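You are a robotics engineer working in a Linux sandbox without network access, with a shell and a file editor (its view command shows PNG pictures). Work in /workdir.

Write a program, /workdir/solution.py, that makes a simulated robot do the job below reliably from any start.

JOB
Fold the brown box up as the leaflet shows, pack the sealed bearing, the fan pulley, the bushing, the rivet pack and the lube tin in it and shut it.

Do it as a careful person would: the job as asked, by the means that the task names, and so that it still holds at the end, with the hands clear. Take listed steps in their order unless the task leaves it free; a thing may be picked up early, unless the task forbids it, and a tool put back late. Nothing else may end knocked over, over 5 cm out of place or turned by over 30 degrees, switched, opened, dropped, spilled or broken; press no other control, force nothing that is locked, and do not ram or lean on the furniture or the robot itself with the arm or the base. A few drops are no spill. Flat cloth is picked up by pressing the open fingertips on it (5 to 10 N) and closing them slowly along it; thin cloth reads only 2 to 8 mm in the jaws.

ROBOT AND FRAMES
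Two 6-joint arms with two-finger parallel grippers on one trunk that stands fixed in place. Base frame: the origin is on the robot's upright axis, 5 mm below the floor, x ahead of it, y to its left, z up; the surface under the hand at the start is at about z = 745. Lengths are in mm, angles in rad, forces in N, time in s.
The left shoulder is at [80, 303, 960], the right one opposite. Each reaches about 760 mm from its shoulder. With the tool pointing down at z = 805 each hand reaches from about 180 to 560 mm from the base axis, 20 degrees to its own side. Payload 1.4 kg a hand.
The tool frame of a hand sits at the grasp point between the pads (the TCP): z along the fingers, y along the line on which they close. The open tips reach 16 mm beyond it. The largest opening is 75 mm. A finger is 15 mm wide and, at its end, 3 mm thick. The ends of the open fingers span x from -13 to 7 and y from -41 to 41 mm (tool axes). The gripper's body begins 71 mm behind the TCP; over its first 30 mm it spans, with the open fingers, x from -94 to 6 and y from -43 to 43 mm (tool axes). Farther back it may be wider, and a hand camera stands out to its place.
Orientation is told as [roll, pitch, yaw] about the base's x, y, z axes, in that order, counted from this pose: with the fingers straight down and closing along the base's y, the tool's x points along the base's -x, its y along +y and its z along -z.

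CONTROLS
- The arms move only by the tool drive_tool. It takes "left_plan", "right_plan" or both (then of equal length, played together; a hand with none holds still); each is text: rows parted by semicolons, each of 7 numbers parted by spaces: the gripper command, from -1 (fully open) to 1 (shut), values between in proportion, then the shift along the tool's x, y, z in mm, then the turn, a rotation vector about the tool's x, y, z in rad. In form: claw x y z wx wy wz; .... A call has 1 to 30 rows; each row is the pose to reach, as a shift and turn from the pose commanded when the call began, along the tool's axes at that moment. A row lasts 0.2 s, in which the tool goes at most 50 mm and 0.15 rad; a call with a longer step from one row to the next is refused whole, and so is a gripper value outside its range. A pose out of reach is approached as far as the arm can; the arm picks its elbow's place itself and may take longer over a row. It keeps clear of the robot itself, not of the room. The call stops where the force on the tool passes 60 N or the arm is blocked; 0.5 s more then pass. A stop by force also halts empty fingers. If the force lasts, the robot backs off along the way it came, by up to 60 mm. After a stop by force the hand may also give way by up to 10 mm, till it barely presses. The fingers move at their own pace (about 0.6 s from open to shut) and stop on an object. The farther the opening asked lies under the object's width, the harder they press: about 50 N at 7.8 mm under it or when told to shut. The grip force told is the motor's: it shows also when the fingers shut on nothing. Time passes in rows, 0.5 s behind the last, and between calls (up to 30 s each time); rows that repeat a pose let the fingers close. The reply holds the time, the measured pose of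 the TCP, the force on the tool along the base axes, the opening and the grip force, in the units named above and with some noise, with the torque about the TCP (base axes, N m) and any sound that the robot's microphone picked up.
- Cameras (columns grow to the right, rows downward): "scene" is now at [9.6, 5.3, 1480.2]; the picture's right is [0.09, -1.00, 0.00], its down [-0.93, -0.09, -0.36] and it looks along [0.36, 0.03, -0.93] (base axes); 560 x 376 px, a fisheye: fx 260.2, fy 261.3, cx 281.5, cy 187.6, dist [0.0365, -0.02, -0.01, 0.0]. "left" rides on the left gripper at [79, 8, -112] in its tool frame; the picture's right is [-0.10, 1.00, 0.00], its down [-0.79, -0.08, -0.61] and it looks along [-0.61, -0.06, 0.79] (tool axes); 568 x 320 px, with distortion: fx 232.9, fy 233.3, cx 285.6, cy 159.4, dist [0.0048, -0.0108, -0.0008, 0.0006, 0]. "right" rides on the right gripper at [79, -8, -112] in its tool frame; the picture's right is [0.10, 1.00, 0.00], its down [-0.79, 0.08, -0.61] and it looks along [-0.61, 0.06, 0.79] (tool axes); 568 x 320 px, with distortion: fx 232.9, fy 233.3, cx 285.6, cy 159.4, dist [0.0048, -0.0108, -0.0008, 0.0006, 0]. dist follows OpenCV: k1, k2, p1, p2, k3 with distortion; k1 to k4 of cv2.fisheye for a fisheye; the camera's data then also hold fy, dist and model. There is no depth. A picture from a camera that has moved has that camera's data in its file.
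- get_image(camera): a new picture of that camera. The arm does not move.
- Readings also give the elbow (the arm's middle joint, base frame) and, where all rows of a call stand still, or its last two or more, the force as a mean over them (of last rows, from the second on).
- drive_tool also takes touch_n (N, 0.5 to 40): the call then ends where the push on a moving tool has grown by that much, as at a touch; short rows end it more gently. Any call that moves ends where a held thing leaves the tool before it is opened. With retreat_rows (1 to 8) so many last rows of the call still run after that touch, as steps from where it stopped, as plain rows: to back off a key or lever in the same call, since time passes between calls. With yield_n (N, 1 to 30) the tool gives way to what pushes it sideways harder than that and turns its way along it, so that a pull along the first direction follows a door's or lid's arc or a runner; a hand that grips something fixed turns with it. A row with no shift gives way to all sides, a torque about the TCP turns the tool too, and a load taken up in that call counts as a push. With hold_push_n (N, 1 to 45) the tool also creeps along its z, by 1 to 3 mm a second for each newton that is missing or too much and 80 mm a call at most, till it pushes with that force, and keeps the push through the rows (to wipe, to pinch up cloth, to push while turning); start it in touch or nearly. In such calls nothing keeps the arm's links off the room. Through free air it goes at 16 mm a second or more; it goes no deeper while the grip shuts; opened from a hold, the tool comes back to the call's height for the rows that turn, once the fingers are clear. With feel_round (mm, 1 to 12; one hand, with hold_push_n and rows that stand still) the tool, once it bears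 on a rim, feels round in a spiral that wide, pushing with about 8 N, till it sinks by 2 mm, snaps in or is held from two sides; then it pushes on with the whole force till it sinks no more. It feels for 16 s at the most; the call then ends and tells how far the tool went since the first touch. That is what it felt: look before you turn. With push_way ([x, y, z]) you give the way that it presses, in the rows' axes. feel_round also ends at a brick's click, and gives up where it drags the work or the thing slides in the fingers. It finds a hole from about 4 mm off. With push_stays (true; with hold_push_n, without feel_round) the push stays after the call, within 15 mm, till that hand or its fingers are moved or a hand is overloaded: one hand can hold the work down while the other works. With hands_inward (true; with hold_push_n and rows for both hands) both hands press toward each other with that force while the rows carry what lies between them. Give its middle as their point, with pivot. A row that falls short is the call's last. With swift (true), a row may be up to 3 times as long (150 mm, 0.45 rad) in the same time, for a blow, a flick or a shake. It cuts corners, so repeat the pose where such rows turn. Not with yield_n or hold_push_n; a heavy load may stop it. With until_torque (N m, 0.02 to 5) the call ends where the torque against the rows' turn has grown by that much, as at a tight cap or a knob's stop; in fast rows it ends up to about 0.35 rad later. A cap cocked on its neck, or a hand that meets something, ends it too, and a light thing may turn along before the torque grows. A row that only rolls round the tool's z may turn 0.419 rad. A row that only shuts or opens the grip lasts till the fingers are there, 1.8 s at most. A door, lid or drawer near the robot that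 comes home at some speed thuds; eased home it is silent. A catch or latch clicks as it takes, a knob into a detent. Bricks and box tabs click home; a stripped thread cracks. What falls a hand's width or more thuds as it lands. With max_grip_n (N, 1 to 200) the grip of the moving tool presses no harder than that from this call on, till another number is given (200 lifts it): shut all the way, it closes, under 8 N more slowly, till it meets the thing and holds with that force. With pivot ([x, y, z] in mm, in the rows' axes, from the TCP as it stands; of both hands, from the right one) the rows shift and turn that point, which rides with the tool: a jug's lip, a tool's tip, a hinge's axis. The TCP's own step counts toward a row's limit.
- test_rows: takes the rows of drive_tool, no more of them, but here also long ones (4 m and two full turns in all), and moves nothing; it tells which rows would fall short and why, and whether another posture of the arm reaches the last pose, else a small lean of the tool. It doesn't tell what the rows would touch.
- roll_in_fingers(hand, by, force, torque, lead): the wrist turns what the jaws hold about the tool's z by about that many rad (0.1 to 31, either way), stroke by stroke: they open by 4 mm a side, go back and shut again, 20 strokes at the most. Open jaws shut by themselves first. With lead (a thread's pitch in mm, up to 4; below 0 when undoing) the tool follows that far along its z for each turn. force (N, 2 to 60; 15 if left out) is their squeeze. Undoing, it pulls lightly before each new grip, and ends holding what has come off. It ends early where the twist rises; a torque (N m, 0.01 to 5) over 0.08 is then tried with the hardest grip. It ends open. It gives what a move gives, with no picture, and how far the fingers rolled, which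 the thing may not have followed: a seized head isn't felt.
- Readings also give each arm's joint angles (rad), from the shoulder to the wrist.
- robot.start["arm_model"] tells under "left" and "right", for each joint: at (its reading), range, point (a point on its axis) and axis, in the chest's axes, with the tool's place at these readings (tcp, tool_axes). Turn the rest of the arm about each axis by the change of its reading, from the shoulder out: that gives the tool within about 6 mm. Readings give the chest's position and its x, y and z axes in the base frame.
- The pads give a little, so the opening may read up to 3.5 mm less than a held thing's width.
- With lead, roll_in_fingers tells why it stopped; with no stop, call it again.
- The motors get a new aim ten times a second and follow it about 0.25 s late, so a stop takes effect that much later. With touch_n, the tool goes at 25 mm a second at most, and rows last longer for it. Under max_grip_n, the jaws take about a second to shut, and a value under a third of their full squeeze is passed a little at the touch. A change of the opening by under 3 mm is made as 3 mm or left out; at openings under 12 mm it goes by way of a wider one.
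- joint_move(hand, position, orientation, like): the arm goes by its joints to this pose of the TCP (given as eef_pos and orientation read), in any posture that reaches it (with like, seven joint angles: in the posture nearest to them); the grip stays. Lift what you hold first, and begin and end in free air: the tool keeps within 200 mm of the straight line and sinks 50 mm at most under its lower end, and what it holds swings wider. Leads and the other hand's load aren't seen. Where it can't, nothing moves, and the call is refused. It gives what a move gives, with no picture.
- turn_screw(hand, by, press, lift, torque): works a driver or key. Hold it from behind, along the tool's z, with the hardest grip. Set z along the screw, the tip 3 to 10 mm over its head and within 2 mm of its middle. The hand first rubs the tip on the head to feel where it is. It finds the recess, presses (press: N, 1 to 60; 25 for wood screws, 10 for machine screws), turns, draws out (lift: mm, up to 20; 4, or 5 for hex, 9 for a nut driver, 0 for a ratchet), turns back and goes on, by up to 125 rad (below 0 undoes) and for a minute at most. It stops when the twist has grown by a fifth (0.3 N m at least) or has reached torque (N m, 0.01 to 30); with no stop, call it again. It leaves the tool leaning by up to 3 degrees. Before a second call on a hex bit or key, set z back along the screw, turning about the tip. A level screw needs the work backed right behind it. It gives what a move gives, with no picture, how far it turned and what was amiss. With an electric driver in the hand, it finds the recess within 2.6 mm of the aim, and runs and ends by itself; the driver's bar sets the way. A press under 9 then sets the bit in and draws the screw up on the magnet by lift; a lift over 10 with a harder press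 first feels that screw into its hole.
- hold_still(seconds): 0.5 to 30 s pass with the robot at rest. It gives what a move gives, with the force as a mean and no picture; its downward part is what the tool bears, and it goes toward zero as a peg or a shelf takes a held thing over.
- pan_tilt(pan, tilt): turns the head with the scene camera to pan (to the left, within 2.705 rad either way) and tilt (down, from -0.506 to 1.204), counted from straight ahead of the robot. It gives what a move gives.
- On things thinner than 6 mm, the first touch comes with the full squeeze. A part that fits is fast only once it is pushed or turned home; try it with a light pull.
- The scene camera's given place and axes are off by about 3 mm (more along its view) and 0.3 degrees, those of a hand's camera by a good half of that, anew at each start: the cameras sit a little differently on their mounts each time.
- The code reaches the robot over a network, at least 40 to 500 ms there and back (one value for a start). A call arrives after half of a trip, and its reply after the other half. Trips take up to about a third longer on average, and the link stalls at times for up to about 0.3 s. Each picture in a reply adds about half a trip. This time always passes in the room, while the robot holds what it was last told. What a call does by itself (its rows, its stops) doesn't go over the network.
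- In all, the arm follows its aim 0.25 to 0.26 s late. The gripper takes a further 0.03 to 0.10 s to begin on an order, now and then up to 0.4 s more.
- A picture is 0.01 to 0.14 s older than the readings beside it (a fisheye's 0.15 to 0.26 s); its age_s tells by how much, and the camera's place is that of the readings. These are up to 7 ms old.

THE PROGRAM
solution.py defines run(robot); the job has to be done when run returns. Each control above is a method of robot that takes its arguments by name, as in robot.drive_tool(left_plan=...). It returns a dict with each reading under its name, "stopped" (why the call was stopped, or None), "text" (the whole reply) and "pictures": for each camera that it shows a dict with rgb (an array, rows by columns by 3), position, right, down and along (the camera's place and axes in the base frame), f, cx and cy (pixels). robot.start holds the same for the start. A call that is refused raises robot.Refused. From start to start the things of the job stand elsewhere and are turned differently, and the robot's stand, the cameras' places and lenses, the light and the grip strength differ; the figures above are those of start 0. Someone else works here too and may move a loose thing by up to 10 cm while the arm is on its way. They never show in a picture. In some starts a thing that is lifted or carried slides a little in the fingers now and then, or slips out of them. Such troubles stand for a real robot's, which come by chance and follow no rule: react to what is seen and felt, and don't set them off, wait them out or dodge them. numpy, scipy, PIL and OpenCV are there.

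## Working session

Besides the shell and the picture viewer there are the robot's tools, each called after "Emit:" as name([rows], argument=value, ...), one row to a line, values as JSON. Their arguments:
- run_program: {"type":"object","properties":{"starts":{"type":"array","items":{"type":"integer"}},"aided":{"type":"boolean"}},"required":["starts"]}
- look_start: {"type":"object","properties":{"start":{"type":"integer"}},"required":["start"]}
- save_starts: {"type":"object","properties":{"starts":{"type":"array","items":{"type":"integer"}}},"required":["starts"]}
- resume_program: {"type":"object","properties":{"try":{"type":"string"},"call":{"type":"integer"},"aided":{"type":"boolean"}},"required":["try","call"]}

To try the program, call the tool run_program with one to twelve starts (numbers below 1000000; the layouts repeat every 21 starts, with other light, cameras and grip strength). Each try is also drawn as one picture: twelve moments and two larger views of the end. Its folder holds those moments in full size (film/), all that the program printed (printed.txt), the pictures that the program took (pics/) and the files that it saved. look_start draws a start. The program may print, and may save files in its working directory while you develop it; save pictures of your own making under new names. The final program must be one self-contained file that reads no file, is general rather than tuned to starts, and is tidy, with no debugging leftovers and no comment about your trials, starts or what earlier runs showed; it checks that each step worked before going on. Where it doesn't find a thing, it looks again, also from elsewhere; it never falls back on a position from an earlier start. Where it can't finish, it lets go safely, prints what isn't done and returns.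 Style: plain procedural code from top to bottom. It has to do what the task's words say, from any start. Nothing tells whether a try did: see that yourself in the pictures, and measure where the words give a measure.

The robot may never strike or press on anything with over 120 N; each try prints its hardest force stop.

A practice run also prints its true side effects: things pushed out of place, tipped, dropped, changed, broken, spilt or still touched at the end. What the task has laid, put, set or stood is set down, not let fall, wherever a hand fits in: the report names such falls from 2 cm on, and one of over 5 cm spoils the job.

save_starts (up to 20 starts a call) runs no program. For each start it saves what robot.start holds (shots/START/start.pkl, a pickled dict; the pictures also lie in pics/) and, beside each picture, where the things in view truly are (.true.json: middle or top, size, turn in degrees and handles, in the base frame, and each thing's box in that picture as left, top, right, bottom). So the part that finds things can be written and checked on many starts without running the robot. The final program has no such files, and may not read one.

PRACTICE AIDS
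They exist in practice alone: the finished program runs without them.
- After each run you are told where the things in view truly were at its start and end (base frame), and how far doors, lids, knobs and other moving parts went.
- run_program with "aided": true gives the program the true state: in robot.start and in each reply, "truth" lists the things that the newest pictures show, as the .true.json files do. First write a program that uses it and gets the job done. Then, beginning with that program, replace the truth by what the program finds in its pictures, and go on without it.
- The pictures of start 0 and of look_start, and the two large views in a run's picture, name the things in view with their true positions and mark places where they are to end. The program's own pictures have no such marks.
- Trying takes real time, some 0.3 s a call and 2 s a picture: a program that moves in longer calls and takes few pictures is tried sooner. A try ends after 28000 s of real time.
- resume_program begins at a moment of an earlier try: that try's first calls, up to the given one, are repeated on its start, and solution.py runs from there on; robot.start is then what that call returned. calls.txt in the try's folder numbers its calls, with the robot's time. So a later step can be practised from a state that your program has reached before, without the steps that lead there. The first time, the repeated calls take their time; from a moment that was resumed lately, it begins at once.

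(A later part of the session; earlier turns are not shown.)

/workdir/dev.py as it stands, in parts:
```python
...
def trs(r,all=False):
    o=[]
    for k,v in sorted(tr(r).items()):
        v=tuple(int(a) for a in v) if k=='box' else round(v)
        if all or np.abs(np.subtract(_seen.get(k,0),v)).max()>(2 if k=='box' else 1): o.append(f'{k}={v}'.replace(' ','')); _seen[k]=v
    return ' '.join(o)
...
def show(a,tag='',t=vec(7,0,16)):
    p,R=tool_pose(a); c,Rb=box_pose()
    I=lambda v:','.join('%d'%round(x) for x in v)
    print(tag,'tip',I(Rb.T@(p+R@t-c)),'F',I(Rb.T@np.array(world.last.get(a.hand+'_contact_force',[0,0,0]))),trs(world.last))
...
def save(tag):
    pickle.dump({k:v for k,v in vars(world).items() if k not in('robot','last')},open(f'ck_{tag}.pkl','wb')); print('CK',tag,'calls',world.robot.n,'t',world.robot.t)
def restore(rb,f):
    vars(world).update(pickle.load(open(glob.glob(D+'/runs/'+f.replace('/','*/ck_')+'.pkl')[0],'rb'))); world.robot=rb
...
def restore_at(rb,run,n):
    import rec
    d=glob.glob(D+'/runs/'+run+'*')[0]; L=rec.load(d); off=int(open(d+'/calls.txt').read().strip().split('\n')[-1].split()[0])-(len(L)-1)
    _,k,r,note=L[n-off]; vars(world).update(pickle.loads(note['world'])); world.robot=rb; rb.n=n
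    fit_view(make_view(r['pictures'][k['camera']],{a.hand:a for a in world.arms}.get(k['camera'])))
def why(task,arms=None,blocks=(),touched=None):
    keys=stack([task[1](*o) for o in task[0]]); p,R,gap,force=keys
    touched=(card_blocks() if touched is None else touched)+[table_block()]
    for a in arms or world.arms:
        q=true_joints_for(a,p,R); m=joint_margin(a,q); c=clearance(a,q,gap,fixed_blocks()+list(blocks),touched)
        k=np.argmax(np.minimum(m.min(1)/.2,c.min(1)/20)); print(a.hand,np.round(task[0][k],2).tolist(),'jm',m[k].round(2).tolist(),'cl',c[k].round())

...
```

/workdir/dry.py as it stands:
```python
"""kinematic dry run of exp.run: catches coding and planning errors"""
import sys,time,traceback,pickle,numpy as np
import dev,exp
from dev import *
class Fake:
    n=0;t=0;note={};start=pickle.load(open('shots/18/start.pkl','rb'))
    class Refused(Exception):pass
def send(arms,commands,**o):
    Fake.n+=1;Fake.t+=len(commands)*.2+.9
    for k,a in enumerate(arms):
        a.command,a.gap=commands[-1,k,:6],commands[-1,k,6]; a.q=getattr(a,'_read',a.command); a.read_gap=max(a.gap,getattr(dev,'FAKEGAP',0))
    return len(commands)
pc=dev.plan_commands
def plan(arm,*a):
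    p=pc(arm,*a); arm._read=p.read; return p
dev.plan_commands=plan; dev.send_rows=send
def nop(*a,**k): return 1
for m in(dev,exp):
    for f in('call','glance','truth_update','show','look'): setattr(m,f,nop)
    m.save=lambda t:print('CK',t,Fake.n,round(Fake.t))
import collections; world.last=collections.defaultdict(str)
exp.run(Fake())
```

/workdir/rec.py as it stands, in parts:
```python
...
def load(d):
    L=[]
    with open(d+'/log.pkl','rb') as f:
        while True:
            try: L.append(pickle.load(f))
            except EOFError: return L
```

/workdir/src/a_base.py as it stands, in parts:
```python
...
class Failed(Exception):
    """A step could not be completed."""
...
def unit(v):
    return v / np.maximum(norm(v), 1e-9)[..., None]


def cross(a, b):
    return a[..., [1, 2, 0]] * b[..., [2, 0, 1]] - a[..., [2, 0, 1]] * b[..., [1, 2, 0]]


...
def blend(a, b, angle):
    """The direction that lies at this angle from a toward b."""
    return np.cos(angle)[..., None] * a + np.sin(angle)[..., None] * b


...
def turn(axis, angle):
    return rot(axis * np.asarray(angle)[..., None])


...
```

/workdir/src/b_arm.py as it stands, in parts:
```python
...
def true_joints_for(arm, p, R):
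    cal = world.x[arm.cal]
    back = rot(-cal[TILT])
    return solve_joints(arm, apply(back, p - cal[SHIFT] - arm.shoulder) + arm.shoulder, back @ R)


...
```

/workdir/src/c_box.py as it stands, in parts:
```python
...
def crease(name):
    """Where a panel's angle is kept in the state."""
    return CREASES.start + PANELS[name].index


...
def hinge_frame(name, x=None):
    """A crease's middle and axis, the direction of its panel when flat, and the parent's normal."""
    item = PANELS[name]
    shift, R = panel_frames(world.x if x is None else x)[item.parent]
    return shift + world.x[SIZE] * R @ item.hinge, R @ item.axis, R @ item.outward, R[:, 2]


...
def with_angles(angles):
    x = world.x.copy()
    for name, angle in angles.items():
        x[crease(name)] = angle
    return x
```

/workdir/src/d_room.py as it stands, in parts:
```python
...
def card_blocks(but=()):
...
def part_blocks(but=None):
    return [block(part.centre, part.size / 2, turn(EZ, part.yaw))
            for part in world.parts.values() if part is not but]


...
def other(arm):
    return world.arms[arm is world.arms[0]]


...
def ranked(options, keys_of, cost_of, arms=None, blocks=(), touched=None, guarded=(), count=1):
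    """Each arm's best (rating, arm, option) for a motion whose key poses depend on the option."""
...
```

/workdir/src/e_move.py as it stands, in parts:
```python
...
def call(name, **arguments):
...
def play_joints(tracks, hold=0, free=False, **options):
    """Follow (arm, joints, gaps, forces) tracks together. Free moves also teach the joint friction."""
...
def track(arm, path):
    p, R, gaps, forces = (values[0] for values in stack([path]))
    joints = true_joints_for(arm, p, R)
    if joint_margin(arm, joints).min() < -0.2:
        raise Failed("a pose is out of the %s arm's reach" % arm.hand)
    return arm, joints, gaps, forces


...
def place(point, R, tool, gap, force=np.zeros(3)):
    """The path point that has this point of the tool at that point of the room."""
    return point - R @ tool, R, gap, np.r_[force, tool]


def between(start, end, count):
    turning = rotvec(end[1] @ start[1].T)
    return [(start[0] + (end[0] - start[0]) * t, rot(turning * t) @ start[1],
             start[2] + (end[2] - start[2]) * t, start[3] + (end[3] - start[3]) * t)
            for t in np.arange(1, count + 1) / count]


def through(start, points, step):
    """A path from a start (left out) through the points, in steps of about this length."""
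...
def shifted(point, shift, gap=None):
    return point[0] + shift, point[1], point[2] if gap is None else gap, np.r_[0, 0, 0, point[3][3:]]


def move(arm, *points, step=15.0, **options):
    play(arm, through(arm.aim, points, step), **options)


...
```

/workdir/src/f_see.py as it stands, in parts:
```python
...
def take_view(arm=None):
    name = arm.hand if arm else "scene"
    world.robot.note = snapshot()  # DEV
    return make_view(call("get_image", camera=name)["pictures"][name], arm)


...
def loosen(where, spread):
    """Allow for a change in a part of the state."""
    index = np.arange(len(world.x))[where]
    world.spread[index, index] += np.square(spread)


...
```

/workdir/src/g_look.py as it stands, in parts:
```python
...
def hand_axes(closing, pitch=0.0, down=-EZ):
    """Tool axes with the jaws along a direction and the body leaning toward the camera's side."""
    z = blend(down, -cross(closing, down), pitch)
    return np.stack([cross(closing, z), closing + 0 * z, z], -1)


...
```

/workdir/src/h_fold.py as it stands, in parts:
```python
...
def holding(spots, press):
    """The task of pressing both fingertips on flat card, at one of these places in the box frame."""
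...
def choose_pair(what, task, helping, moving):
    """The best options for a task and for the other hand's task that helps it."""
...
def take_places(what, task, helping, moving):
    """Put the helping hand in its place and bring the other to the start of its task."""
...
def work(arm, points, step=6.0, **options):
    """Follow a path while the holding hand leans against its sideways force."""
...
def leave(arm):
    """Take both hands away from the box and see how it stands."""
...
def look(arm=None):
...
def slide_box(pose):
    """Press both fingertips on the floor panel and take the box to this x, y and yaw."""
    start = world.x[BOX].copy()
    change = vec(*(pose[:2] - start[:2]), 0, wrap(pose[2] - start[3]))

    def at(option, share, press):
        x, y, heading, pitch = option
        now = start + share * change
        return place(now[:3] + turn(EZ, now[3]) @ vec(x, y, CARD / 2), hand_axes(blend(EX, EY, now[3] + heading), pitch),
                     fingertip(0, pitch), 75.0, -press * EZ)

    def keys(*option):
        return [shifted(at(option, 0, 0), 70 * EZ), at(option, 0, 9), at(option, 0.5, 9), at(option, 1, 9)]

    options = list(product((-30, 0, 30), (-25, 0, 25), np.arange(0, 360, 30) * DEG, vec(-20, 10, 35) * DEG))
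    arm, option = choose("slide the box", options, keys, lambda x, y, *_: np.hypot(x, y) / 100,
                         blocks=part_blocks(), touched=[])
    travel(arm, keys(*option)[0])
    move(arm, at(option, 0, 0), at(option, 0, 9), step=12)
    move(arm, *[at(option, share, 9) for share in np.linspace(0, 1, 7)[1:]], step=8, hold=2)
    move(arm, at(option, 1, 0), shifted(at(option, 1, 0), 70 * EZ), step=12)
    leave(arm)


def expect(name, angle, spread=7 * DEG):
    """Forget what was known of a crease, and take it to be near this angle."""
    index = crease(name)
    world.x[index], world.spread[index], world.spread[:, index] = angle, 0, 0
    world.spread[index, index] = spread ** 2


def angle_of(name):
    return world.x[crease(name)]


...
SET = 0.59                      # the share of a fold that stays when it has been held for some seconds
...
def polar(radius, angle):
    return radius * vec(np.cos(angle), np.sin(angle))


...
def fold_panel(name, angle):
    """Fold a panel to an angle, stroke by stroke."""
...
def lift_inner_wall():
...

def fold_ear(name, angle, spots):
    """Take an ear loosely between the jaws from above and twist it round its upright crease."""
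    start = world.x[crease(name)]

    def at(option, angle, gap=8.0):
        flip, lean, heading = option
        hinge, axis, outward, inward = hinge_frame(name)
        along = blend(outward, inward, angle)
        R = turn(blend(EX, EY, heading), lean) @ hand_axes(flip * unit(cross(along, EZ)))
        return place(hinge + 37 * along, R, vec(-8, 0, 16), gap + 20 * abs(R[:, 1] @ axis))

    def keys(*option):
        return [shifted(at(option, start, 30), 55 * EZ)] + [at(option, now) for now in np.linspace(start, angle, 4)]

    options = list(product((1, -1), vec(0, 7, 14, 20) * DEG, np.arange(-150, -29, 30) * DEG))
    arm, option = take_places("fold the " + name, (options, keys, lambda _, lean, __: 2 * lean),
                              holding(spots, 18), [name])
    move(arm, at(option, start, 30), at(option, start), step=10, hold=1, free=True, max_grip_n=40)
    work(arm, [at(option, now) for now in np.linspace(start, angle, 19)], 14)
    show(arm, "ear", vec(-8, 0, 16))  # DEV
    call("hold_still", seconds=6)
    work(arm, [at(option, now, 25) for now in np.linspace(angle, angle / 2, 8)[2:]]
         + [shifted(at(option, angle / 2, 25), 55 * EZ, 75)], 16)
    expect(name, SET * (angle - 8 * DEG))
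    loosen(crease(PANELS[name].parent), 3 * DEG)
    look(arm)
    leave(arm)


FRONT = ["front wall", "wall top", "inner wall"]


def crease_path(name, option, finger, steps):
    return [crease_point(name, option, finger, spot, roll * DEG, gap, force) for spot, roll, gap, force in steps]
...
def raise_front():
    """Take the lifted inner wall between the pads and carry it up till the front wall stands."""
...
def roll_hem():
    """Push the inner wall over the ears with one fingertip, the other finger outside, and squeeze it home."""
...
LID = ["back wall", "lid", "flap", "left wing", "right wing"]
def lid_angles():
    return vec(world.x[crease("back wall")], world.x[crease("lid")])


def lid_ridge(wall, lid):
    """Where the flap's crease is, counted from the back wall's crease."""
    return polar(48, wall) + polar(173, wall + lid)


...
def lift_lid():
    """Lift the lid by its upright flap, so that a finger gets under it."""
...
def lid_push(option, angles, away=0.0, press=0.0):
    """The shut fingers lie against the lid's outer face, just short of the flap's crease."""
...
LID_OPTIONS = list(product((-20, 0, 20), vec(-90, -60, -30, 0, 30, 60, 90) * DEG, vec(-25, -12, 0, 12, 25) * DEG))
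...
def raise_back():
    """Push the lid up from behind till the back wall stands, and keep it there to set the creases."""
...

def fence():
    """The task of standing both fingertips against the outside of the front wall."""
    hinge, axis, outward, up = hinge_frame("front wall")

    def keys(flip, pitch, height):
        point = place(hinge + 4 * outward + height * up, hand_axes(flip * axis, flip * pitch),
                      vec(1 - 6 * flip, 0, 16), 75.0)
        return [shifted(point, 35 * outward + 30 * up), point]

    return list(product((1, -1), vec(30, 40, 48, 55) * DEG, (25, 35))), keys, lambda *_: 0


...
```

Emit:
resume_program(try="015_start18", call=47, aided=true)

```text
start 18: the program ran to its end; ended at 408 s after 164 calls; force stops 0; side effects: none; picture: runs/036_start18/film.png
truly, at the start (base frame, mm): brown box middle [380.0, -100.0, 742.0], turned 5.0 degrees; sealed bearing middle [631.0, -260.0, 748.0], turned 115.0 degrees; brown box inside top [380.0, -98.0, 743.0], turned 5.0 degrees; fan pulley middle [410.0, -363.0, 751.0], turned 34.0 degrees; bushing middle [295.0, -346.0, 749.0], turned -121.0 degrees; rivet pack middle [462.0, 314.0, 750.0], turned -128.0 degrees; lube tin middle [443.0, 445.0, 750.0], turned -180.0 degrees; brown box wall top middle [393.0, -243.0, 742.0], turned to -0.0 degrees (shut 90.0, open 0.0); brown box inner wall middle [395.0, -270.0, 742.0], turned to 0.0 degrees (shut 90.0, open 0.0); brown box lid middle [361.0, 125.0, 742.0], turned to 0.0 degrees (shut 90.0, open 0.0); brown box front wall middle [390.0, -216.0, 742.0], turned to -0.0 degrees (shut 90.0, open 0.0); brown box back wall middle [371.0, 15.0, 742.0], turned to -0.0 degrees (shut 90.0, open 0.0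); brown box left lid wing middle [246.0, 119.0, 742.0], turned to 0.0 degrees (shut 90.0, open 0.0); brown box left front ear middle [265.0, -228.0, 742.0], turned to -0.0 degrees (shut 90.0, open 0.0); brown box left back ear middle [246.0, 4.0, 742.0], turned to 0.0 degrees (shut 90.0, open 0.0); brown box lid flap middle [352.0, 231.0, 742.0], turned to 0.0 degrees (shut 90.0, open 0.0)
truly, at the end (base frame, mm): brown box middle [433.0, -115.0, 742.0], turned -5.0 degrees; sealed bearing middle [631.0, -260.0, 748.0], turned 115.0 degrees; brown box inside top [433.0, -114.0, 743.0], turned -5.0 degrees; fan pulley middle [410.0, -363.0, 751.0], turned 34.0 degrees; bushing middle [295.0, -346.0, 749.0], turned -121.0 degrees; rivet pack middle [462.0, 314.0, 750.0], turned -128.0 degrees; lube tin middle [443.0, 445.0, 750.0], turned -180.0 degrees; brown box left front ear middle [342.0, -199.0, 775.0], turned to 86.1 degrees (shut 90.0, open 0.0); brown box inner wall middle [419.0, -285.0, 742.0], turned to -0.0 degrees (shut 90.0, open 0.0); brown box left side middle [323.0, -107.0, 764.0], turned to 68.2 degrees (shut 90.0, open 0.0); brown box wall top middle [421.0, -258.0, 742.0], turned to -0.0 degrees (shut 90.0, open 0.0); brown box left lid wing middle [336.0, 123.0, 742.0], turned to 0.1 degrees (shut 90.0, open 0.0); brown box front wall middle [424.0, -231.0, 742.0], turned to 0.0 degrees (shut 90.0, open 0.0); brown box lid flap middle [459.0, 216.0, 742.0], turned to 0.0 degrees (shut 90.0, open 0.0); brown box right front ear middle [504.0, -212.0, 772.0], turned to 85.0 degrees (shut 90.0, open 0.0); brown box left back ear middle [331.0, 8.0, 764.0], turned to -0.8 degrees (shut 90.0, open 0.0)
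truly, parts that move: brown box wall top turns from 90 (shut) to 0 (open) degrees: -0 at the start, -0 to -0 on the way, -0 at the end; brown box inner wall turns from 90 (shut) to 0 (open) degrees: 0 at the start, 0 to 0 on the way, -0 at the end; brown box lid turns from 90 (shut) to 0 (open) degrees: 0 at the start, 0 to 0 on the way, 0 at the end; brown box front wall turns from 90 (shut) to 0 (open) degrees: -0 at the start, -0 to 0.2 on the way, 0 at the end; brown box back wall turns from 90 (shut) to 0 (open) degrees: -0 at the start, -0 to 0.1 on the way, -0 at the end; brown box left lid wing turns from 90 (shut) to 0 (open) degrees: 0 at the start, 0 to 0.1 on the way, 0.1 at the end; brown box left front ear turns from 90 (shut) to 0 (open) degrees: -0 at the start, -0.8 to 146.6 on the way, 86.1 at the end; brown box left back ear turns from 90 (shut) to 0 (open) degrees: 0 at the start, -4.2 to 0 on the way, -0.8 at the end
choose fold the left side right [0.0, 1.0, 0.17] 0.6
L51
pinch 19 [64.1, 50.1] want 43 tip -98,-1,2 F -3,0,22 Ls=40 box=(427,-108,742,5,0)
L61 Ls=20
pinch 22 [65.5, 56.2] want 66 tip -84,0,2 F -2,1,24 Ls=65 box=(430,-109,742,6,0)
L71
pinch 27 [66.5, 47.7] want 88 tip -79,-1,2 F -2,1,25 Ls=84
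L81
pinch 33 [65.7, 32.3] want 115 tip -69,1,2 F -1,1,22 Ls=113
L91
pinch 44 [50.3, 29.1] want 140 tip -44,4,1 F -3,-1,23 Lbe=-4 Ls=136 box=(447,-105,742,5,0)
L102
L106
choose slide the box left [0.0, 0.0, 0.0, 0.61] 1.0
L114
choose fold the right side right [0.0, -1.0, 0.17] 0.8
L118
pinch 19 [68.6, 53.7] want 43 tip 89,0,2 F 2,1,21 Lbe=-1 Ls=81 Rs=43 box=(404,-113,742,-2,0)
L128
pinch 22 [71.1, 59.3] want 68 tip 74,-2,-3 F 1,0,25 Rs=69 box=(396,-109,742,-2,0)
L138
pinch 28 [69.1, 32.3] want 94 tip 72,-3,-2 F 1,2,24 Rs=111 box=(404,-107,742,-2,0)
L148 Rs=59
pinch 42 [54.6, 28.4] want 140 tip 52,-1,-3 F 0,2,28 Rbe=-11 Rfe=-11 Rs=140 box=(401,-102,742,-2,0)
L159
L163
CK sides calls 163 t 300.1
choose slide the box left [0.0, 0.0, 0.0, 0.61] 1.0
L171
pair fold the left front ear right [-1.0, 0.0, -2.62] [-50.0, 200.0, 5.76, 0.61] 0.72
L177
ear tip -89,-57,28 F 3,0,-1 Lfe=147 Ls=75 box=(431,-114,742,-4,0)
L185 Ls=68 Lfe=86
L191
pair fold the right front ear right [1.0, 0.0, -2.62] [-50.0, 200.0, 2.62, 0.26] 1.0
L197
ear tip 89,-55,31 F -2,-2,1 Rfe=144 Rs=77
L205 Rs=77
L211
EXC Failed('the arms have no room to fold the left back ear') ['run:8', 'fold_ear:259', 'take_places:45', 'choose_pair:37']
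```

```bash
cd /workdir && cat >> dev.py <<'E'
def state(run,n):
    """offline: the world as it was at the last picture up to call n"""
    import rec
    L=rec.load(glob.glob(D+'/runs/'+run+'*')[0])
    vars(world).update(pickle.loads([x[3] for x in L[1:] if 'world' in x[3] and x[3]['n']<=n][-1]['world'])); return L
E
python - <<'E'
import dev
from dev import *
state('036',211)
def tp(what,task,helping,moving):
    why(task,touched=card_blocks(moving))
    print([(round(r,2),a.hand,np.round(o,2).tolist()) for r,a,o in ranked(*task,blocks=part_blocks(),touched=card_blocks(moving),count=3)])
    for a in world.arms:
      for o in [(1,0,0),(-1,0,0)]:
        print(a.hand,o,[true_joints_for(a,*k[:2])[5].round(2) for k in task[1](*o)])
    raise Failed
dev.take_places=tp
for n in('left back ear','right back ear'):
  try: fold_ear(n,162*DEG,{})
  except Failed: pass
E
```

```text
left [-1.0, 0.35, -2.62] jm [-0.17, -0.17, 0.76, 1.01, 1.03] cl [95. 78. 53. 49. 63.]
right [-1.0, 0.35, -0.52] jm [1.1, 1.03, 1.11, 0.92, 0.05] cl [68. 50. 54. 48. 38.]
[]
left (1, 0, 0) [np.float64(-0.76), np.float64(-0.76), np.float64(-1.67), np.float64(-2.67), np.float64(2.67)]
left (-1, 0, 0) [np.float64(2.24), np.float64(2.24), np.float64(1.3), np.float64(0.4), np.float64(-0.41)]
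right (1, 0, 0) [np.float64(2.47), np.float64(2.47), np.float64(-2.9), np.float64(-1.9), np.float64(-0.95)]
right (-1, 0, 0) [np.float64(-0.57), np.float64(-0.57), np.float64(0.2), np.float64(1.08), np.float64(2.01)]
left [1.0, 0.35, -2.09] jm [0.22, 0.28, 0.28, 0.27, 0.23] cl [78. 71. 80. 81. 66.]
right [1.0, 0.35, -0.52] jm [-0.11, -0.11, 0.45, 0.45, 0.46] cl [68. 39. 50. 67. 39.]
[(np.float64(2.13), 'left', [1.0, 0.35, -2.09]), (np.float64(1.82), 'left', [1.0, 0.35, -2.62]), (np.float64(1.56), 'left', [1.0, 0.35, -1.57])]
left (1, 0, 0) [np.float64(-1.04), np.float64(-1.04), np.float64(-0.11), np.float64(0.85), np.float64(1.79)]
left (-1, 0, 0) [np.float64(1.99), np.float64(1.99), np.float64(3.02), np.float64(-2.19), np.float64(-1.23)]
right (1, 0, 0) [np.float64(2.15), np.float64(2.15), np.float64(1.22), np.float64(0.26), np.float64(-0.68)]
right (-1, 0, 0) [np.float64(-0.89), np.float64(-0.89), np.float64(-1.79), np.float64(-2.84), np.float64(2.37)]
```

```bash
cd /workdir && python - <<'E'
s=open('src/h_fold.py').read()
old=s[s.index("def fold_ear("):s.index('FRONT = ["front wall"')]
new='''def fold_ear(name, angle, spots):
    """Take an ear loosely between the jaws from above and twist it round its crease, with its side wall upright."""
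    side = PANELS[name].parent
    start, first_side = angle_of(name), angle_of(side)

    def at(option, now, gap=8.0, side_angle=np.pi / 2):
        flip, lean, heading = option
        hinge, axis, outward, inward = hinge_frame(name, with_angles({side: side_angle}))
        along = blend(outward, inward, now)
        R = turn(blend(EX, EY, heading), lean) @ hand_axes(flip * unit(cross(along, EZ)))
        return place(hinge + 37 * along, R, vec(-8, 0, 16), gap + 20 * abs(R[:, 1] @ axis))

    def keys(*option):
        first = at(option, start, 30, first_side)
        return [shifted(first, 55 * EZ), first] + [at(option, now) for now in np.linspace(start, angle, 4)[1:]]

    options = list(product((1, -1), vec(0, 7, 14, 20) * DEG, np.arange(-150, -29, 30) * DEG))
    arm, option = take_places("fold the " + name, (options, keys, lambda _, lean, __: 2 * lean),
                              holding(spots, 18), [name])
    move(arm, keys(*option)[1], at(option, start), step=10, hold=1, free=True, max_grip_n=40)
    work(arm, [at(option, now) for now in np.linspace(start, angle, 19)], 14)
    show(arm, "ear", vec(-8, 0, 16))  # DEV
    call("hold_still", seconds=7)
    stays = SET * (angle - 5 * DEG)
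    work(arm, [at(option, now, gap) for now, gap in np.linspace((angle, 8), (stays, 36), 8)[1:]], 16)
    move(arm, shifted(arm.aim, 40 * EZ), shifted(arm.aim, 60 * EZ, 75))
    expect(name, stays)
    loosen(crease(side), 3 * DEG)
    look(arm)
    leave(arm)


'''
s=s.replace(old,new)
open('src/h_fold.py','w').write(s)
E
cat > exp.py <<'E'
from dev import *
def run(rb):
    restore_at(rb,'036',211)
    for s in('left','right'):
        for a in(110,162): fold_ear(f'{s} back ear',a*DEG,{(x,y):0 for x in(-50,0,50) for y in(-155,-50,50,130,200,280)})
    save('ears')
    lift_inner_wall(); raise_front(); roll_hem(); save('hem')
    slide_box(vec(450,-130,8*DEG))
    for s in('left','right'): fold_panel(s+' wing',160*DEG)
    fold_panel('flap',88*DEG); save('flap')
    slide_box(vec(420,-110,10*DEG))
    lift_lid(); raise_back(); save('raised')
E
timeout 200 python dry.py | head -5
```

```text
pair fold the left back ear right [-1.0, 0.0, -2.62] [50.0, 280.0, 0.0, 0.61] 1.0
pair fold the left back ear left [-1.0, 0.0, -2.62] [-50.0, -155.0, 0.52, -0.35] 1.0
pair fold the right back ear left [1.0, 0.35, -2.09] [-50.0, -155.0, 0.0, 0.26] -0.04
pair fold the right back ear right [1.0, 0.24, -1.05] [-50.0, 280.0, 0.0, 0.26] 0.41
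CK ears 40 129
```

Emit:
resume_program(try="036_start18", call=211, aided=true)

```text
start 18: the program ran to its end; ended at 913 s after 271 calls; force stops 0; side effects: none; picture: runs/037_start18/film.png
truly, at the start (base frame, mm): brown box middle [380.0, -100.0, 742.0], turned 5.0 degrees; sealed bearing middle [631.0, -260.0, 748.0], turned 115.0 degrees; brown box inside top [380.0, -98.0, 743.0], turned 5.0 degrees; fan pulley middle [410.0, -363.0, 751.0], turned 34.0 degrees; bushing middle [295.0, -346.0, 749.0], turned -121.0 degrees; rivet pack middle [462.0, 314.0, 750.0], turned -128.0 degrees; lube tin middle [443.0, 445.0, 750.0], turned -180.0 degrees; brown box wall top middle [393.0, -243.0, 742.0], turned to -0.0 degrees (shut 90.0, open 0.0); brown box inner wall middle [395.0, -270.0, 742.0], turned to 0.0 degrees (shut 90.0, open 0.0); brown box lid middle [361.0, 125.0, 742.0], turned to 0.0 degrees (shut 90.0, open 0.0); brown box front wall middle [390.0, -216.0, 742.0], turned to -0.0 degrees (shut 90.0, open 0.0); brown box back wall middle [371.0, 15.0, 742.0], turned to -0.0 degrees (shut 90.0, open 0.0); brown box left lid wing middle [246.0, 119.0, 742.0], turned to 0.0 degrees (shut 90.0, open 0.0); brown box left front ear middle [265.0, -228.0, 742.0], turned to -0.0 degrees (shut 90.0, open 0.0); brown box left back ear middle [246.0, 4.0, 742.0], turned to 0.0 degrees (shut 90.0, open 0.0); brown box lid flap middle [352.0, 231.0, 742.0], turned to 0.0 degrees (shut 90.0, open 0.0)
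truly, at the end (base frame, mm): brown box middle [427.0, -112.0, 742.0], turned 10.0 degrees; sealed bearing middle [631.0, -260.0, 748.0], turned 115.0 degrees; brown box inside top [427.0, -110.0, 743.0], turned 10.0 degrees; fan pulley middle [410.0, -363.0, 751.0], turned 34.0 degrees; bushing middle [295.0, -346.0, 749.0], turned -121.0 degrees; rivet pack middle [462.0, 314.0, 750.0], turned -128.0 degrees; lube tin middle [443.0, 445.0, 750.0], turned -180.0 degrees; brown box lid flap middle [368.0, 209.0, 756.0], turned to 47.1 degrees (shut 90.0, open 0.0); brown box left side middle [327.0, -130.0, 766.0], turned to 88.8 degrees (shut 90.0, open 0.0); brown box left lid wing middle [291.0, 97.0, 760.0], turned to 92.4 degrees (shut 90.0, open 0.0); brown box wall top middle [443.0, -199.0, 791.0], turned to 78.1 degrees (shut 90.0, open 0.0); brown box inner wall middle [442.0, -195.0, 768.0], turned to 100.9 degrees (shut 90.0, open 0.0); brown box lid middle [386.0, 111.0, 742.0], turned to 0.0 degrees (shut 90.0, open 0.0); brown box left back ear middle [337.0, -39.0, 766.0], turned to 92.1 degrees (shut 90.0, open 0.0); brown box right lid wing middle [480.0, 131.0, 760.0], turned to 93.3 degrees (shut 90.0, open 0.0); brown box back wall middle [406.0, 2.0, 742.0], turned to -0.0 degrees (shut 90.0, open 0.0)
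truly, parts that move: brown box wall top turns from 90 (shut) to 0 (open) degrees: -0 at the start, -0.1 to 81.2 on the way, 78.1 at the end; brown box inner wall turns from 90 (shut) to 0 (open) degrees: 0 at the start, 0 to 122.7 on the way, 100.9 at the end; brown box lid turns from 90 (shut) to 0 (open) degrees: 0 at the start, 0 to 0.1 on the way, 0 at the end; brown box front wall turns from 90 (shut) to 0 (open) degrees: -0 at the start, -0.3 to 92.4 on the way, 89.5 at the end; brown box back wall turns from 90 (shut) to 0 (open) degrees: -0 at the start, -0.1 to 0.8 on the way, -0 at the end; brown box left lid wing turns from 90 (shut) to 0 (open) degrees: 0 at the start, 0 to 155.8 on the way, 92.4 at the end; brown box left front ear turns from 90 (shut) to 0 (open) degrees: -0 at the start, -4.2 to 146.6 on the way, 89.6 at the end; brown box left back ear turns from 90 (shut) to 0 (open) degrees: 0 at the start, -4.2 to 157.9 on the way, 92.1 at the end
0, -155.0, 3.14, 0.61] 1.0
L237
ear tip -91,49,23 F 4,-6,0 Lbe=158 Lfe=86 Ls=76
L245 Ls=74
L251
pair fold the right back ear left [1.0, 0.35, -2.09] [-50.0, -155.0, 0.0, 0.26] -0.34
L257
ear tip 69,79,25 F -6,3,1 Lbe=92 Rbe=105 Rs=86 box=(442,-115,742,-3,0)
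L265 Rs=83
L271
pair fold the right back ear right [1.0, 0.24, -1.05] [-50.0, 280.0, 0.0, 0.26] 0.35
L277
ear tip 84,49,19 F -4,-2,1 Ls=74 Rbe=148 Rs=88 box=(447,-114,743,-3,1)
L285 Rbe=88 Rs=81
L291
CK ears calls 291 t 576.2
choose lift the inner wall right [-25.0, -1.0, 0.17] 0.86
L295
pinch 14 [63.9, 56.1] want 52 tip 32,-123,1 F -4,-5,30 I=42 Rbe=88 Rfe=132 Rs=92 T=13 box=(463,-111,742,-6,0)
L305 Rs=83 I=19
L309
pair raise the front wall right [-25.0, -1.0, 0.17] [-30.0, 50.0, 0.52, 0.61] 0.4
L315
under tip 27,-188,2 F 3,-1,0 I=19 Rfe=85 Rs=83 T=0 box=(455,-116,742,-6,0)
clamp 2.5 tip 27,-165,24 F 0,0,0 F=2 I=35 T=9
0.9 F=28 I=26 T=7 | 1.0 F=54 I=20 T=4 | 1.1 F=83 I=11 Lfe=88 Rfe=88 T=0
L328
L334
pair roll the inner wall over right [-15.0, -1.0, 0.17] [-30.0, 50.0, 0.52, 0.61] 0.59
L340
down 33.8 tip 16,-69,30 F 1,0,10 F=90 I=118 Lfe=91 Ls=86 Rfe=91 Rs=86 T=23 box=(463,-120,742,-6,0)
squeeze 8.7 tip 13,-88,12 F -2,2,6 I=120 Ls=88 Rs=88 T=60 box=(462,-123,742,-7,0)
HEARD heard: click, click
roll 15.7 tip 17,-78,14 F -1,-6,7 I=99 T=81 box=(466,-115,742,-5,0)
L353 T=78 I=101
L359
CK hem calls 359 t 701.5
choose slide the box left [0.0, 0.0, 0.52, 0.61] 1.0
L367
choose fold the left wing left [0.0, -1.0, 0.17] 0.99
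L371
short 1.5
pinch 28 [66.8, 47.8] want 53 tip -87,242,1 F -1,0,24 Lw=50 T=78 box=(456,-129,742,7,0)
L382
pinch 32 [68.3, 48.4] want 94 tip -69,242,1 F -1,1,26 Lw=89 box=(460,-127,742,6,0)
L392
pinch 41 [64.8, 17.0] want 160 tip -63,242,1 F -5,0,25 I=101 Lw=156
L403
L407
choose fold the right wing left [0.0, 1.0, 0.17] 0.69
L411
pinch 28 [67.5, 46.7] want 53 tip 76,241,0 F 2,-1,20 Lw=92 Rw=46
L421
pinch 32 [66.0, 50.0] want 91 tip 62,240,-1 F 0,0,26 Rw=82 box=(454,-128,742,8,0)
L431 Rw=44
pinch 39 [66.0, 16.1] want 160 tip 56,241,-1 F 0,-1,26 Rw=157 box=(449,-128,742,8,0)
L442
L446
choose fold the flap left [0.0, 1.0, 0.17] 0.99
L450
pinch 27 [65.8, 48.7] want 52 tip 1,299,0 F 1,0,26 Fl=51 Rw=93
L460
pinch 32 [65.3, 50.0] want 88 tip -1,286,1 F 0,3,32 Fl=82 box=(449,-135,742,7,0)
L470 Fl=47
L474
CK flap calls 474 t 896.4
choose slide the box left [0.0, 0.0, 0.0, 0.61] 1.0
L482
EXC Failed('the arms have no room to lift the lid') ['run:12', 'lift_lid:403', 'take_places:45', 'choose_pair:37']
```

```bash
cd /workdir && cat >> dev.py <<'E'
def probe(f,*a):
    """offline: why a paired op has no room"""
    global take_places
    old=take_places
    def tp(what,task,helping,moving):
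        why(task,blocks=part_blocks(),touched=card_blocks(moving))
        print([(round(float(r)-2,2),a.hand,np.round(o,2).tolist()) for r,a,o in ranked(*task,blocks=part_blocks(),touched=card_blocks(moving),count=2)])
        choose_pair(what,task,helping,moving); raise Failed('ok')
    take_places=tp
    try: f(*a)
    except Failed as e: print(e)
    take_places=old
E
python - <<'E'
from dev import *
state('037',482); world.x[[66,67,69]]=425,-109.5,10*DEG
probe(lift_lid)
world.parts={}
probe(lift_lid)
E
```

```text
left [25.0, 1.0, 0.7] jm [0.07, 0.22, 0.25] cl [ 0. 32. 84.]
right [0.0, 1.0, 0.7] jm [-0.86, -0.71, 1.05] cl [-93. -76.  87.]
[]
the arms have no room to lift the lid
left [25.0, 1.0, 0.7] jm [0.07, 0.22, 0.25] cl [ 0. 32. 84.]
right [0.0, 1.0, 0.7] jm [-0.86, -0.71, 1.05] cl [-93. -76.  87.]
[]
the arms have no room to lift the lid
```

```bash
cd /workdir && cat >> dev.py <<'E'
def rating_of(f,*a):
    global log,travel
    got=[]; old=log,travel
    def stop(*_): raise Failed
    log=lambda *v:got.append('%s%5.2f'%(v[2][0],v[-1])); travel=stop
    try: f(*a)
    except Failed: pass
    log,travel=old
    return got[0] if got else '   -  '
E
time python - <<'E'
from dev import *
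state('037',482); world.parts={}
for p in product((420,460),(-130,-190,-250),(-10,5,20)):
    world.x[[66,67,69]]=p[0],p[1],p[2]*DEG
    x=world.x.copy(); a=rating_of(lift_lid); world.x=with_angles({'back wall':24*DEG}); b=rating_of(raise_back); world.x=with_angles({'back wall':48*DEG,'lid':.2}); c=rating_of(shut_lid); world.x=x
    print(p,a,b,c)
E
```

```text
(420, -130, -10) l 0.70 l-0.30 l-0.04
(420, -130, 5) l 0.28 l-0.21 l-0.01
(420, -130, 20)    -   l-0.34 l-0.01
(420, -190, -10) l 0.55 l-0.33 l-0.06
(420, -190, 5)    -   l-0.21 l-0.04
(420, -190, 20)    -   l-0.34 l-0.03
(420, -250, -10)    -   l-0.18 l-0.17
(420, -250, 5)    -   l-0.12 l-0.20
(420, -250, 20)    -   l-0.34 l-0.38
(460, -130, -10) l 0.70 l-0.31 l-0.04
(460, -130, 5) l 0.47 l-0.01 l-0.04
(460, -130, 20)    -   l-0.38 l-0.02
(460, -190, -10) l-0.13 l-0.07 l-0.08
(460, -190, 5)    -   l-0.12 l-0.10
(460, -190, 20)    -   l-0.43    -  
(460, -250, -10)    -   l-0.18 l-0.69
(460, -250, 5)    -   l-0.12 l-0.67
(460, -250, 20)    -   l-0.47    -  
real	0m43.227s
user	0m41.929s
sys	0m0.840s
```

```bash
cd /workdir && python - <<'E'
s=open('src/h_fold.py').read()
old=s[s.index("def fence("):]
new='''def tuck_point(option, spot, force=(0, 0)):
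    """The open fingers stand with their long edges upright toward the flap; spots count from the back crease."""
    along, sway = option
    hinge, axis, outward, up = hinge_frame("back wall")
    R = turn(outward, sway) @ hand_axes(-axis, 43 * DEG)
    return place(hinge + along * axis + spot[0] * outward + spot[1] * up, R, vec(-5, 0, 16), 40.0,
                 force[0] * outward + force[1] * up)


def on_flap(lid, flap):
    """Where the fingers' front corners are while they bear on the flap, with the back wall upright."""
    slope = np.pi / 2 + lid + flap
    return lid_ridge(np.pi / 2, lid) + polar(33, slope) + polar(CARD / 2, slope - np.pi / 2) \\
        - polar(12, max(slope, 223 * DEG))


def fence():
    """The task of standing the fingers against the outside of the front wall."""
    def keys(*option):
        return [tuck_point(option, (-220, 70)), tuck_point(option, (-187, 33))]

    return list(product((-20, 0, 20), (0,))), keys, lambda along, _: abs(along) / 100


def shut_lid():
    """Swing the lid over, bend its flap in behind the front wall and press it home."""
    flap = angle_of("flap")
    start, over = np.minimum(lid_angles(), vec(45, 8) * DEG), vec(np.pi / 2, 104 * DEG - flap)

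    def keys(*option):
        first = lid_push(option, start, 20)
        return [shifted(first, 45 * hinge_frame("back wall")[2]), first, lid_push(option, over)]

    def behind(away, height, push=0.0):
        hinge, axis, outward, up = hinge_frame("back wall")
        _, R, gap, force = lid_push(option, over)
        return place(hinge + (CARD / 2 + away) * outward + height * up, R, force[3:], gap, -push * outward)

    def squeeze(spot, push):
        lift = 1.2 + push * (spot[1] - 48) / 170
        path = through(front.aim, [tuck_point(tuck, spot, (push, -lift))], 3)
        support = between(back.aim, behind(0, 40, push), len(path))
        play_joints([track(front, path), track(back, support)])
        front.aim, back.aim = path[-1], support[-1]
        show(front, "sq %s" % spot.round(), vec(-5, 0, 16)); take_view(front)  # DEV

    back, option = take_places("shut the lid", (LID_OPTIONS, keys, lid_cost), fence(), LID)
    front, tuck = other(back), (0, 0)
    move(back, keys(*option)[1], step=10, free=True)
    move(back, *[lid_push(option, now) for now in np.linspace(start, (np.pi / 2, 35 * DEG), 6)[1:]], step=14)
    spot = on_flap(over[1], flap)
    move(front, tuck_point(tuck, (-215, 50)), tuck_point(tuck, (-215, spot[1] + 35)), step=30)
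    move(back, lid_push(option, over), step=12)
    show(back, "over"); take_view(front)  # DEV
    move(front, tuck_point(tuck, spot + (0, 35)), tuck_point(tuck, spot + (0, 5)), free=True)
    show(front, "above", vec(-5, 0, 16)); take_view(front)  # DEV
    move(front, tuck_point(tuck, on_flap(over[1] + 4 * DEG, flap + 7 * DEG), (0, -1.2)), step=4)
    show(front, "on", vec(-5, 0, 16)); take_view(front)  # DEV
    move(back, lid_push(option, over, 20), behind(25, 90), behind(15, 40), step=30)
    move(back, behind(0, 40), step=5)
    show(back, "fence"); take_view(front)  # DEV
    for lid, now, push in ((64, 75, 7), (67, 95, 11), (70, 108, 15), (75, 103, 15), (81, 97, 15), (81, 97, 0)):
        squeeze(on_flap(lid * DEG, now * DEG), push)
    move(front, tuck_point(tuck, (-190, 70)), tuck_point(tuck, (-190, 105)), tuck_point(tuck, (-150, 105)), step=12)
    show(front, "off", vec(-5, 0, 16)); take_view(front)  # DEV
    move(front, tuck_point(tuck, (-150, 80)), tuck_point(tuck, (-152, 58), (0, -6)), tuck_point(tuck, (-152, 58), (0, -15)), step=4, hold=3)
    show(front, "home", vec(-5, 0, 16)); take_view(front)  # DEV
    call("hold_still", seconds=8)
    move(front, shifted(front.aim, 0), shifted(front.aim, 80 * EZ))
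    move(back, behind(30, 50))
    leave(front)
'''
s=s.replace(old,new)
open('src/h_fold.py','w').write(s)
E
cat > exp.py <<'E'
from dev import *
def run(rb):
    restore_at(rb,'037',474); look()
    fold_panel('flap',100*DEG)
    slide_box(vec(445,-130,0*DEG))
    lift_lid(); raise_back(); save('raised')
    shut_lid(); call('hold_still',seconds=20); look(); print(trs(world.last,True))
E
timeout 200 python dry.py | tail -5
```

```text
choose fold the flap left [0.0, 1.0, 0.17] 0.99
choose slide the box left [0.0, 0.0, 0.52, 0.61] 1.0Traceback (most recent call last):
  File "/workdir/dry.py", line 22, in <module>
    exp.run(Fake())
    ~~~~~~~^^^^^^^^
  File "/workdir/exp.py", line 6, in run
    lift_lid(); raise_back(); save('raised')
    ~~~~~~~~^^
  File "/workdir/src/h_fold.py", line 403, in lift_lid
    arm, option = take_places("lift the lid", (crease_options((-25, 0, 25)), keys, crease_cost),
                  ~~~~~~~~~~~^^^^^^^^^^^^^^^^^^^^^^^^^^^^^^^^^^^^^^^^^^^^^^^^^^^^^^^^^^^^^^^^^^^
                              holding(TRAY_SPOTS, 15), LID)
                              ^^^^^^^^^^^^^^^^^^^^^^^^^^^^^
  File "/workdir/src/h_fold.py", line 45, in take_places
    arm, option, help_option = choose_pair(what, task, helping, moving)
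                               ~~~~~~~~~~~^^^^^^^^^^^^^^^^^^^^^^^^^^^^^
  File "/workdir/src/h_fold.py", line 37, in choose_pair
    raise Failed("the arms have no room to " + what)
dev.Failed: the arms have no room to lift the lid
```

```bash
cd /workdir && python - <<'E'
s=open('src/h_fold.py').read()
s=s.replace("""shifted(at(option, 1, 0), 70 * EZ), step=12)
    leave(arm)""","""shifted(at(option, 1, 0), 70 * EZ), step=12)
    world.x[BOX] = start + change
    leave(arm)""")
open('src/h_fold.py','w').write(s)
s=open('dry.py').read()
s=s.replace("exp.run(Fake())","try: exp.run(Fake())\nexcept Exception as e: print('EXC',repr(e),[f'{f.name}:{f.lineno}' for f in traceback.extract_tb(e.__traceback__)[1:]])")
open('dry.py','w').write(s)
E
timeout 200 python dry.py | tail -5
```

```text
pair lift the lid left [-25.0, 1.0, 0.7] [0.0, -20.0, 3.14, 0.61] 0.01
pair raise the back wall left [0.0, -0.52, 0.0] [0.0, -40.0, 3.14, 0.61] -0.26
CK raised 35 107
pair shut the lid left [0.0, -0.52, 0.0] [0, 0] -0.03
EXC TypeError("'int' object is not subscriptable") ['run:7', 'shut_lid:511', 'take_view:39']
```

```bash
cd /workdir && sed -i "s/'show','look')/'show','look','take_view')/" dry.py && timeout 200 python dry.py | tail -2
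```

```text
pair shut the lid left [0.0, -0.52, 0.0] [0, 0] -0.03
```

Emit:
resume_program(try="037_start18", call=474, aided=true)

```text
start 18: the program ran to its end; ended at 1132 s after 115 calls; force stops 0; side effects: none; picture: runs/038_start18/film.png
truly, at the start (base frame, mm): brown box middle [380.0, -100.0, 742.0], turned 5.0 degrees; sealed bearing middle [631.0, -260.0, 748.0], turned 115.0 degrees; brown box inside top [380.0, -98.0, 743.0], turned 5.0 degrees; fan pulley middle [410.0, -363.0, 751.0], turned 34.0 degrees; bushing middle [295.0, -346.0, 749.0], turned -121.0 degrees; rivet pack middle [462.0, 314.0, 750.0], turned -128.0 degrees; lube tin middle [443.0, 445.0, 750.0], turned -180.0 degrees; brown box wall top middle [393.0, -243.0, 742.0], turned to -0.0 degrees (shut 90.0, open 0.0); brown box inner wall middle [395.0, -270.0, 742.0], turned to 0.0 degrees (shut 90.0, open 0.0); brown box lid middle [361.0, 125.0, 742.0], turned to 0.0 degrees (shut 90.0, open 0.0); brown box front wall middle [390.0, -216.0, 742.0], turned to -0.0 degrees (shut 90.0, open 0.0); brown box back wall middle [371.0, 15.0, 742.0], turned to -0.0 degrees (shut 90.0, open 0.0); brown box left lid wing middle [246.0, 119.0, 742.0], turned to 0.0 degrees (shut 90.0, open 0.0); brown box left front ear middle [265.0, -228.0, 742.0], turned to -0.0 degrees (shut 90.0, open 0.0); brown box left back ear middle [246.0, 4.0, 742.0], turned to 0.0 degrees (shut 90.0, open 0.0); brown box lid flap middle [352.0, 231.0, 742.0], turned to 0.0 degrees (shut 90.0, open 0.0)
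truly, at the end (base frame, mm): brown box middle [441.0, -295.0, 742.0], turned -5.0 degrees; sealed bearing middle [631.0, -260.0, 748.0], turned 115.0 degrees; brown box inside top [441.0, -293.0, 743.0], turned -5.0 degrees; fan pulley middle [403.0, -412.0, 751.0], turned 30.0 degrees; bushing middle [295.0, -346.0, 749.0], turned -121.0 degrees; rivet pack middle [462.0, 314.0, 750.0], turned -128.0 degrees; lube tin middle [443.0, 445.0, 750.0], turned -180.0 degrees; brown box left side middle [339.0, -287.0, 766.0], turned to 88.8 degrees (shut 90.0, open 0.0); brown box left lid wing middle [358.0, -123.0, 858.0], turned to 92.3 degrees (shut 90.0, open 0.0); brown box left back ear middle [373.0, -202.0, 766.0], turned to 92.0 degrees (shut 90.0, open 0.0); brown box wall top middle [434.0, -383.0, 791.0], turned to 78.1 degrees (shut 90.0, open 0.0); brown box inner wall middle [434.0, -379.0, 768.0], turned to 100.9 degrees (shut 90.0, open 0.0); brown box lid middle [455.0, -117.0, 844.0], turned to 11.5 degrees (shut 90.0, open 0.0); brown box back wall middle [449.0, -186.0, 758.0], turned to 42.4 degrees (shut 90.0, open 0.0); brown box lid flap middle [458.0, -74.0, 933.0], turned to 56.7 degrees (shut 90.0, open 0.0); brown box right side middle [542.0, -303.0, 766.0], turned to 88.8 degrees (shut 90.0, open 0.0)
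truly, parts that move: brown box wall top turns from 90 (shut) to 0 (open) degrees: -0 at the start, -0.1 to 81.2 on the way, 78.1 at the end; brown box inner wall turns from 90 (shut) to 0 (open) degrees: 0 at the start, 0 to 122.7 on the way, 100.9 at the end; brown box lid turns from 90 (shut) to 0 (open) degrees: 0 at the start, -0.5 to 32.7 on the way, 11.5 at the end; brown box front wall turns from 90 (shut) to 0 (open) degrees: -0 at the start, -0.3 to 92.4 on the way, 89.5 at the end; brown box back wall turns from 90 (shut) to 0 (open) degrees: -0 at the start, -0.1 to 62.1 on the way, 42.4 at the end; brown box left lid wing turns from 90 (shut) to 0 (open) degrees: 0 at the start, 0 to 155.8 on the way, 92.3 at the end; brown box left front ear turns from 90 (shut) to 0 (open) degrees: -0 at the start, -0 to 99.8 on the way, 89.6 at the end; brown box left back ear turns from 90 (shut) to 0 (open) degrees: 0 at the start, -0.8 to 157.9 on the way, 92 at the end
L477
choose fold the flap left [0.0, 1.0, 0.17] 0.99
L481
pinch 40 [65.6, 48.4] want 100 tip 0,277,0 F -1,2,31 Fl=98 Lbe=92 Ls=89 Lw=92 Rbe=88 Rs=89 Rw=93 box=(447,-134,742,7,0)
L491 Fl=57
L495
choose slide the box left [0.0, 0.0, 0.52, 0.61] 1.0
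L503
pair lift the lid left [0.0, 1.0, 0.7] [0.0, -20.0, 3.14, 0.61] 0.01
L509
L519 B=23
L525
pair raise the back wall left [0.0, -1.05, -0.21] [0.0, -40.0, 3.14, 0.61] -0.23
L531
L542 B=42
CK raised calls 542 t 1035.9
pair shut the lid left [0.0, -1.05, -0.21] [0, 0] -0.04
L548
over tip -2,-18,149 F -4,3,0 B=61 Fl=57 Lid=15 T=78 box=(443,-295,742,-5,0)
above tip -3,-58,171 F 0,-1,0 
on tip -2,-66,148 F 1,0,2 I=101
fence tip -4,92,42 F -2,1,2 B=42 Lid=12
sq [-170.  109.] tip -7,-55,108 F 1,0,1 
sq [-167.   96.] tip -14,-39,93 F 0,-1,1 
sq [-165.   86.] tip -17,-21,91 F 0,0,2 
sq [-169.   72.] tip -15,-28,78 F 0,1,1 
sq [-173.   54.] tip -14,-30,65 F -1,0,2 
sq [-173.   54.] tip -1,-83,51 F 0,0,-2 
off tip -2,-59,104 F 4,-1,0 
home tip -18,-80,25 F 1,0,1 
L585
L589
B=42 Fl=57 I=101 Lbe=92 Lid=12 Ls=89 Lw=92 Rs=89 T=78 box=(441,-295,742,-5,0)
```

```bash
cd /workdir && python - <<'E'
s=open('src/h_fold.py').read()
old=s[s.index("    move(back, *[lid_push(option, now) for now in np.linspace(start, (np.pi / 2, 35"):s.index('    show(back, "over")')]
new='''    move(back, *[lid_push(option, now) for now in np.linspace(start, over, 8)[1:]], step=14)
    spot = on_flap(over[1], flap)
    move(front, tuck_point(tuck, (-215, 50)), tuck_point(tuck, (-215, spot[1] + 35)), step=30)
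'''
s=s.replace(old,new).replace("104 * DEG - flap","110 * DEG - flap")
open('src/h_fold.py','w').write(s)
E
cat > exp.py <<'E'
from dev import *
def run(rb):
    restore(rb,'038/raised'); rb.n=542
    shut_lid(); call('hold_still',seconds=20); look(); print(trs(world.last,True))
E
```

```text
(no output)
```

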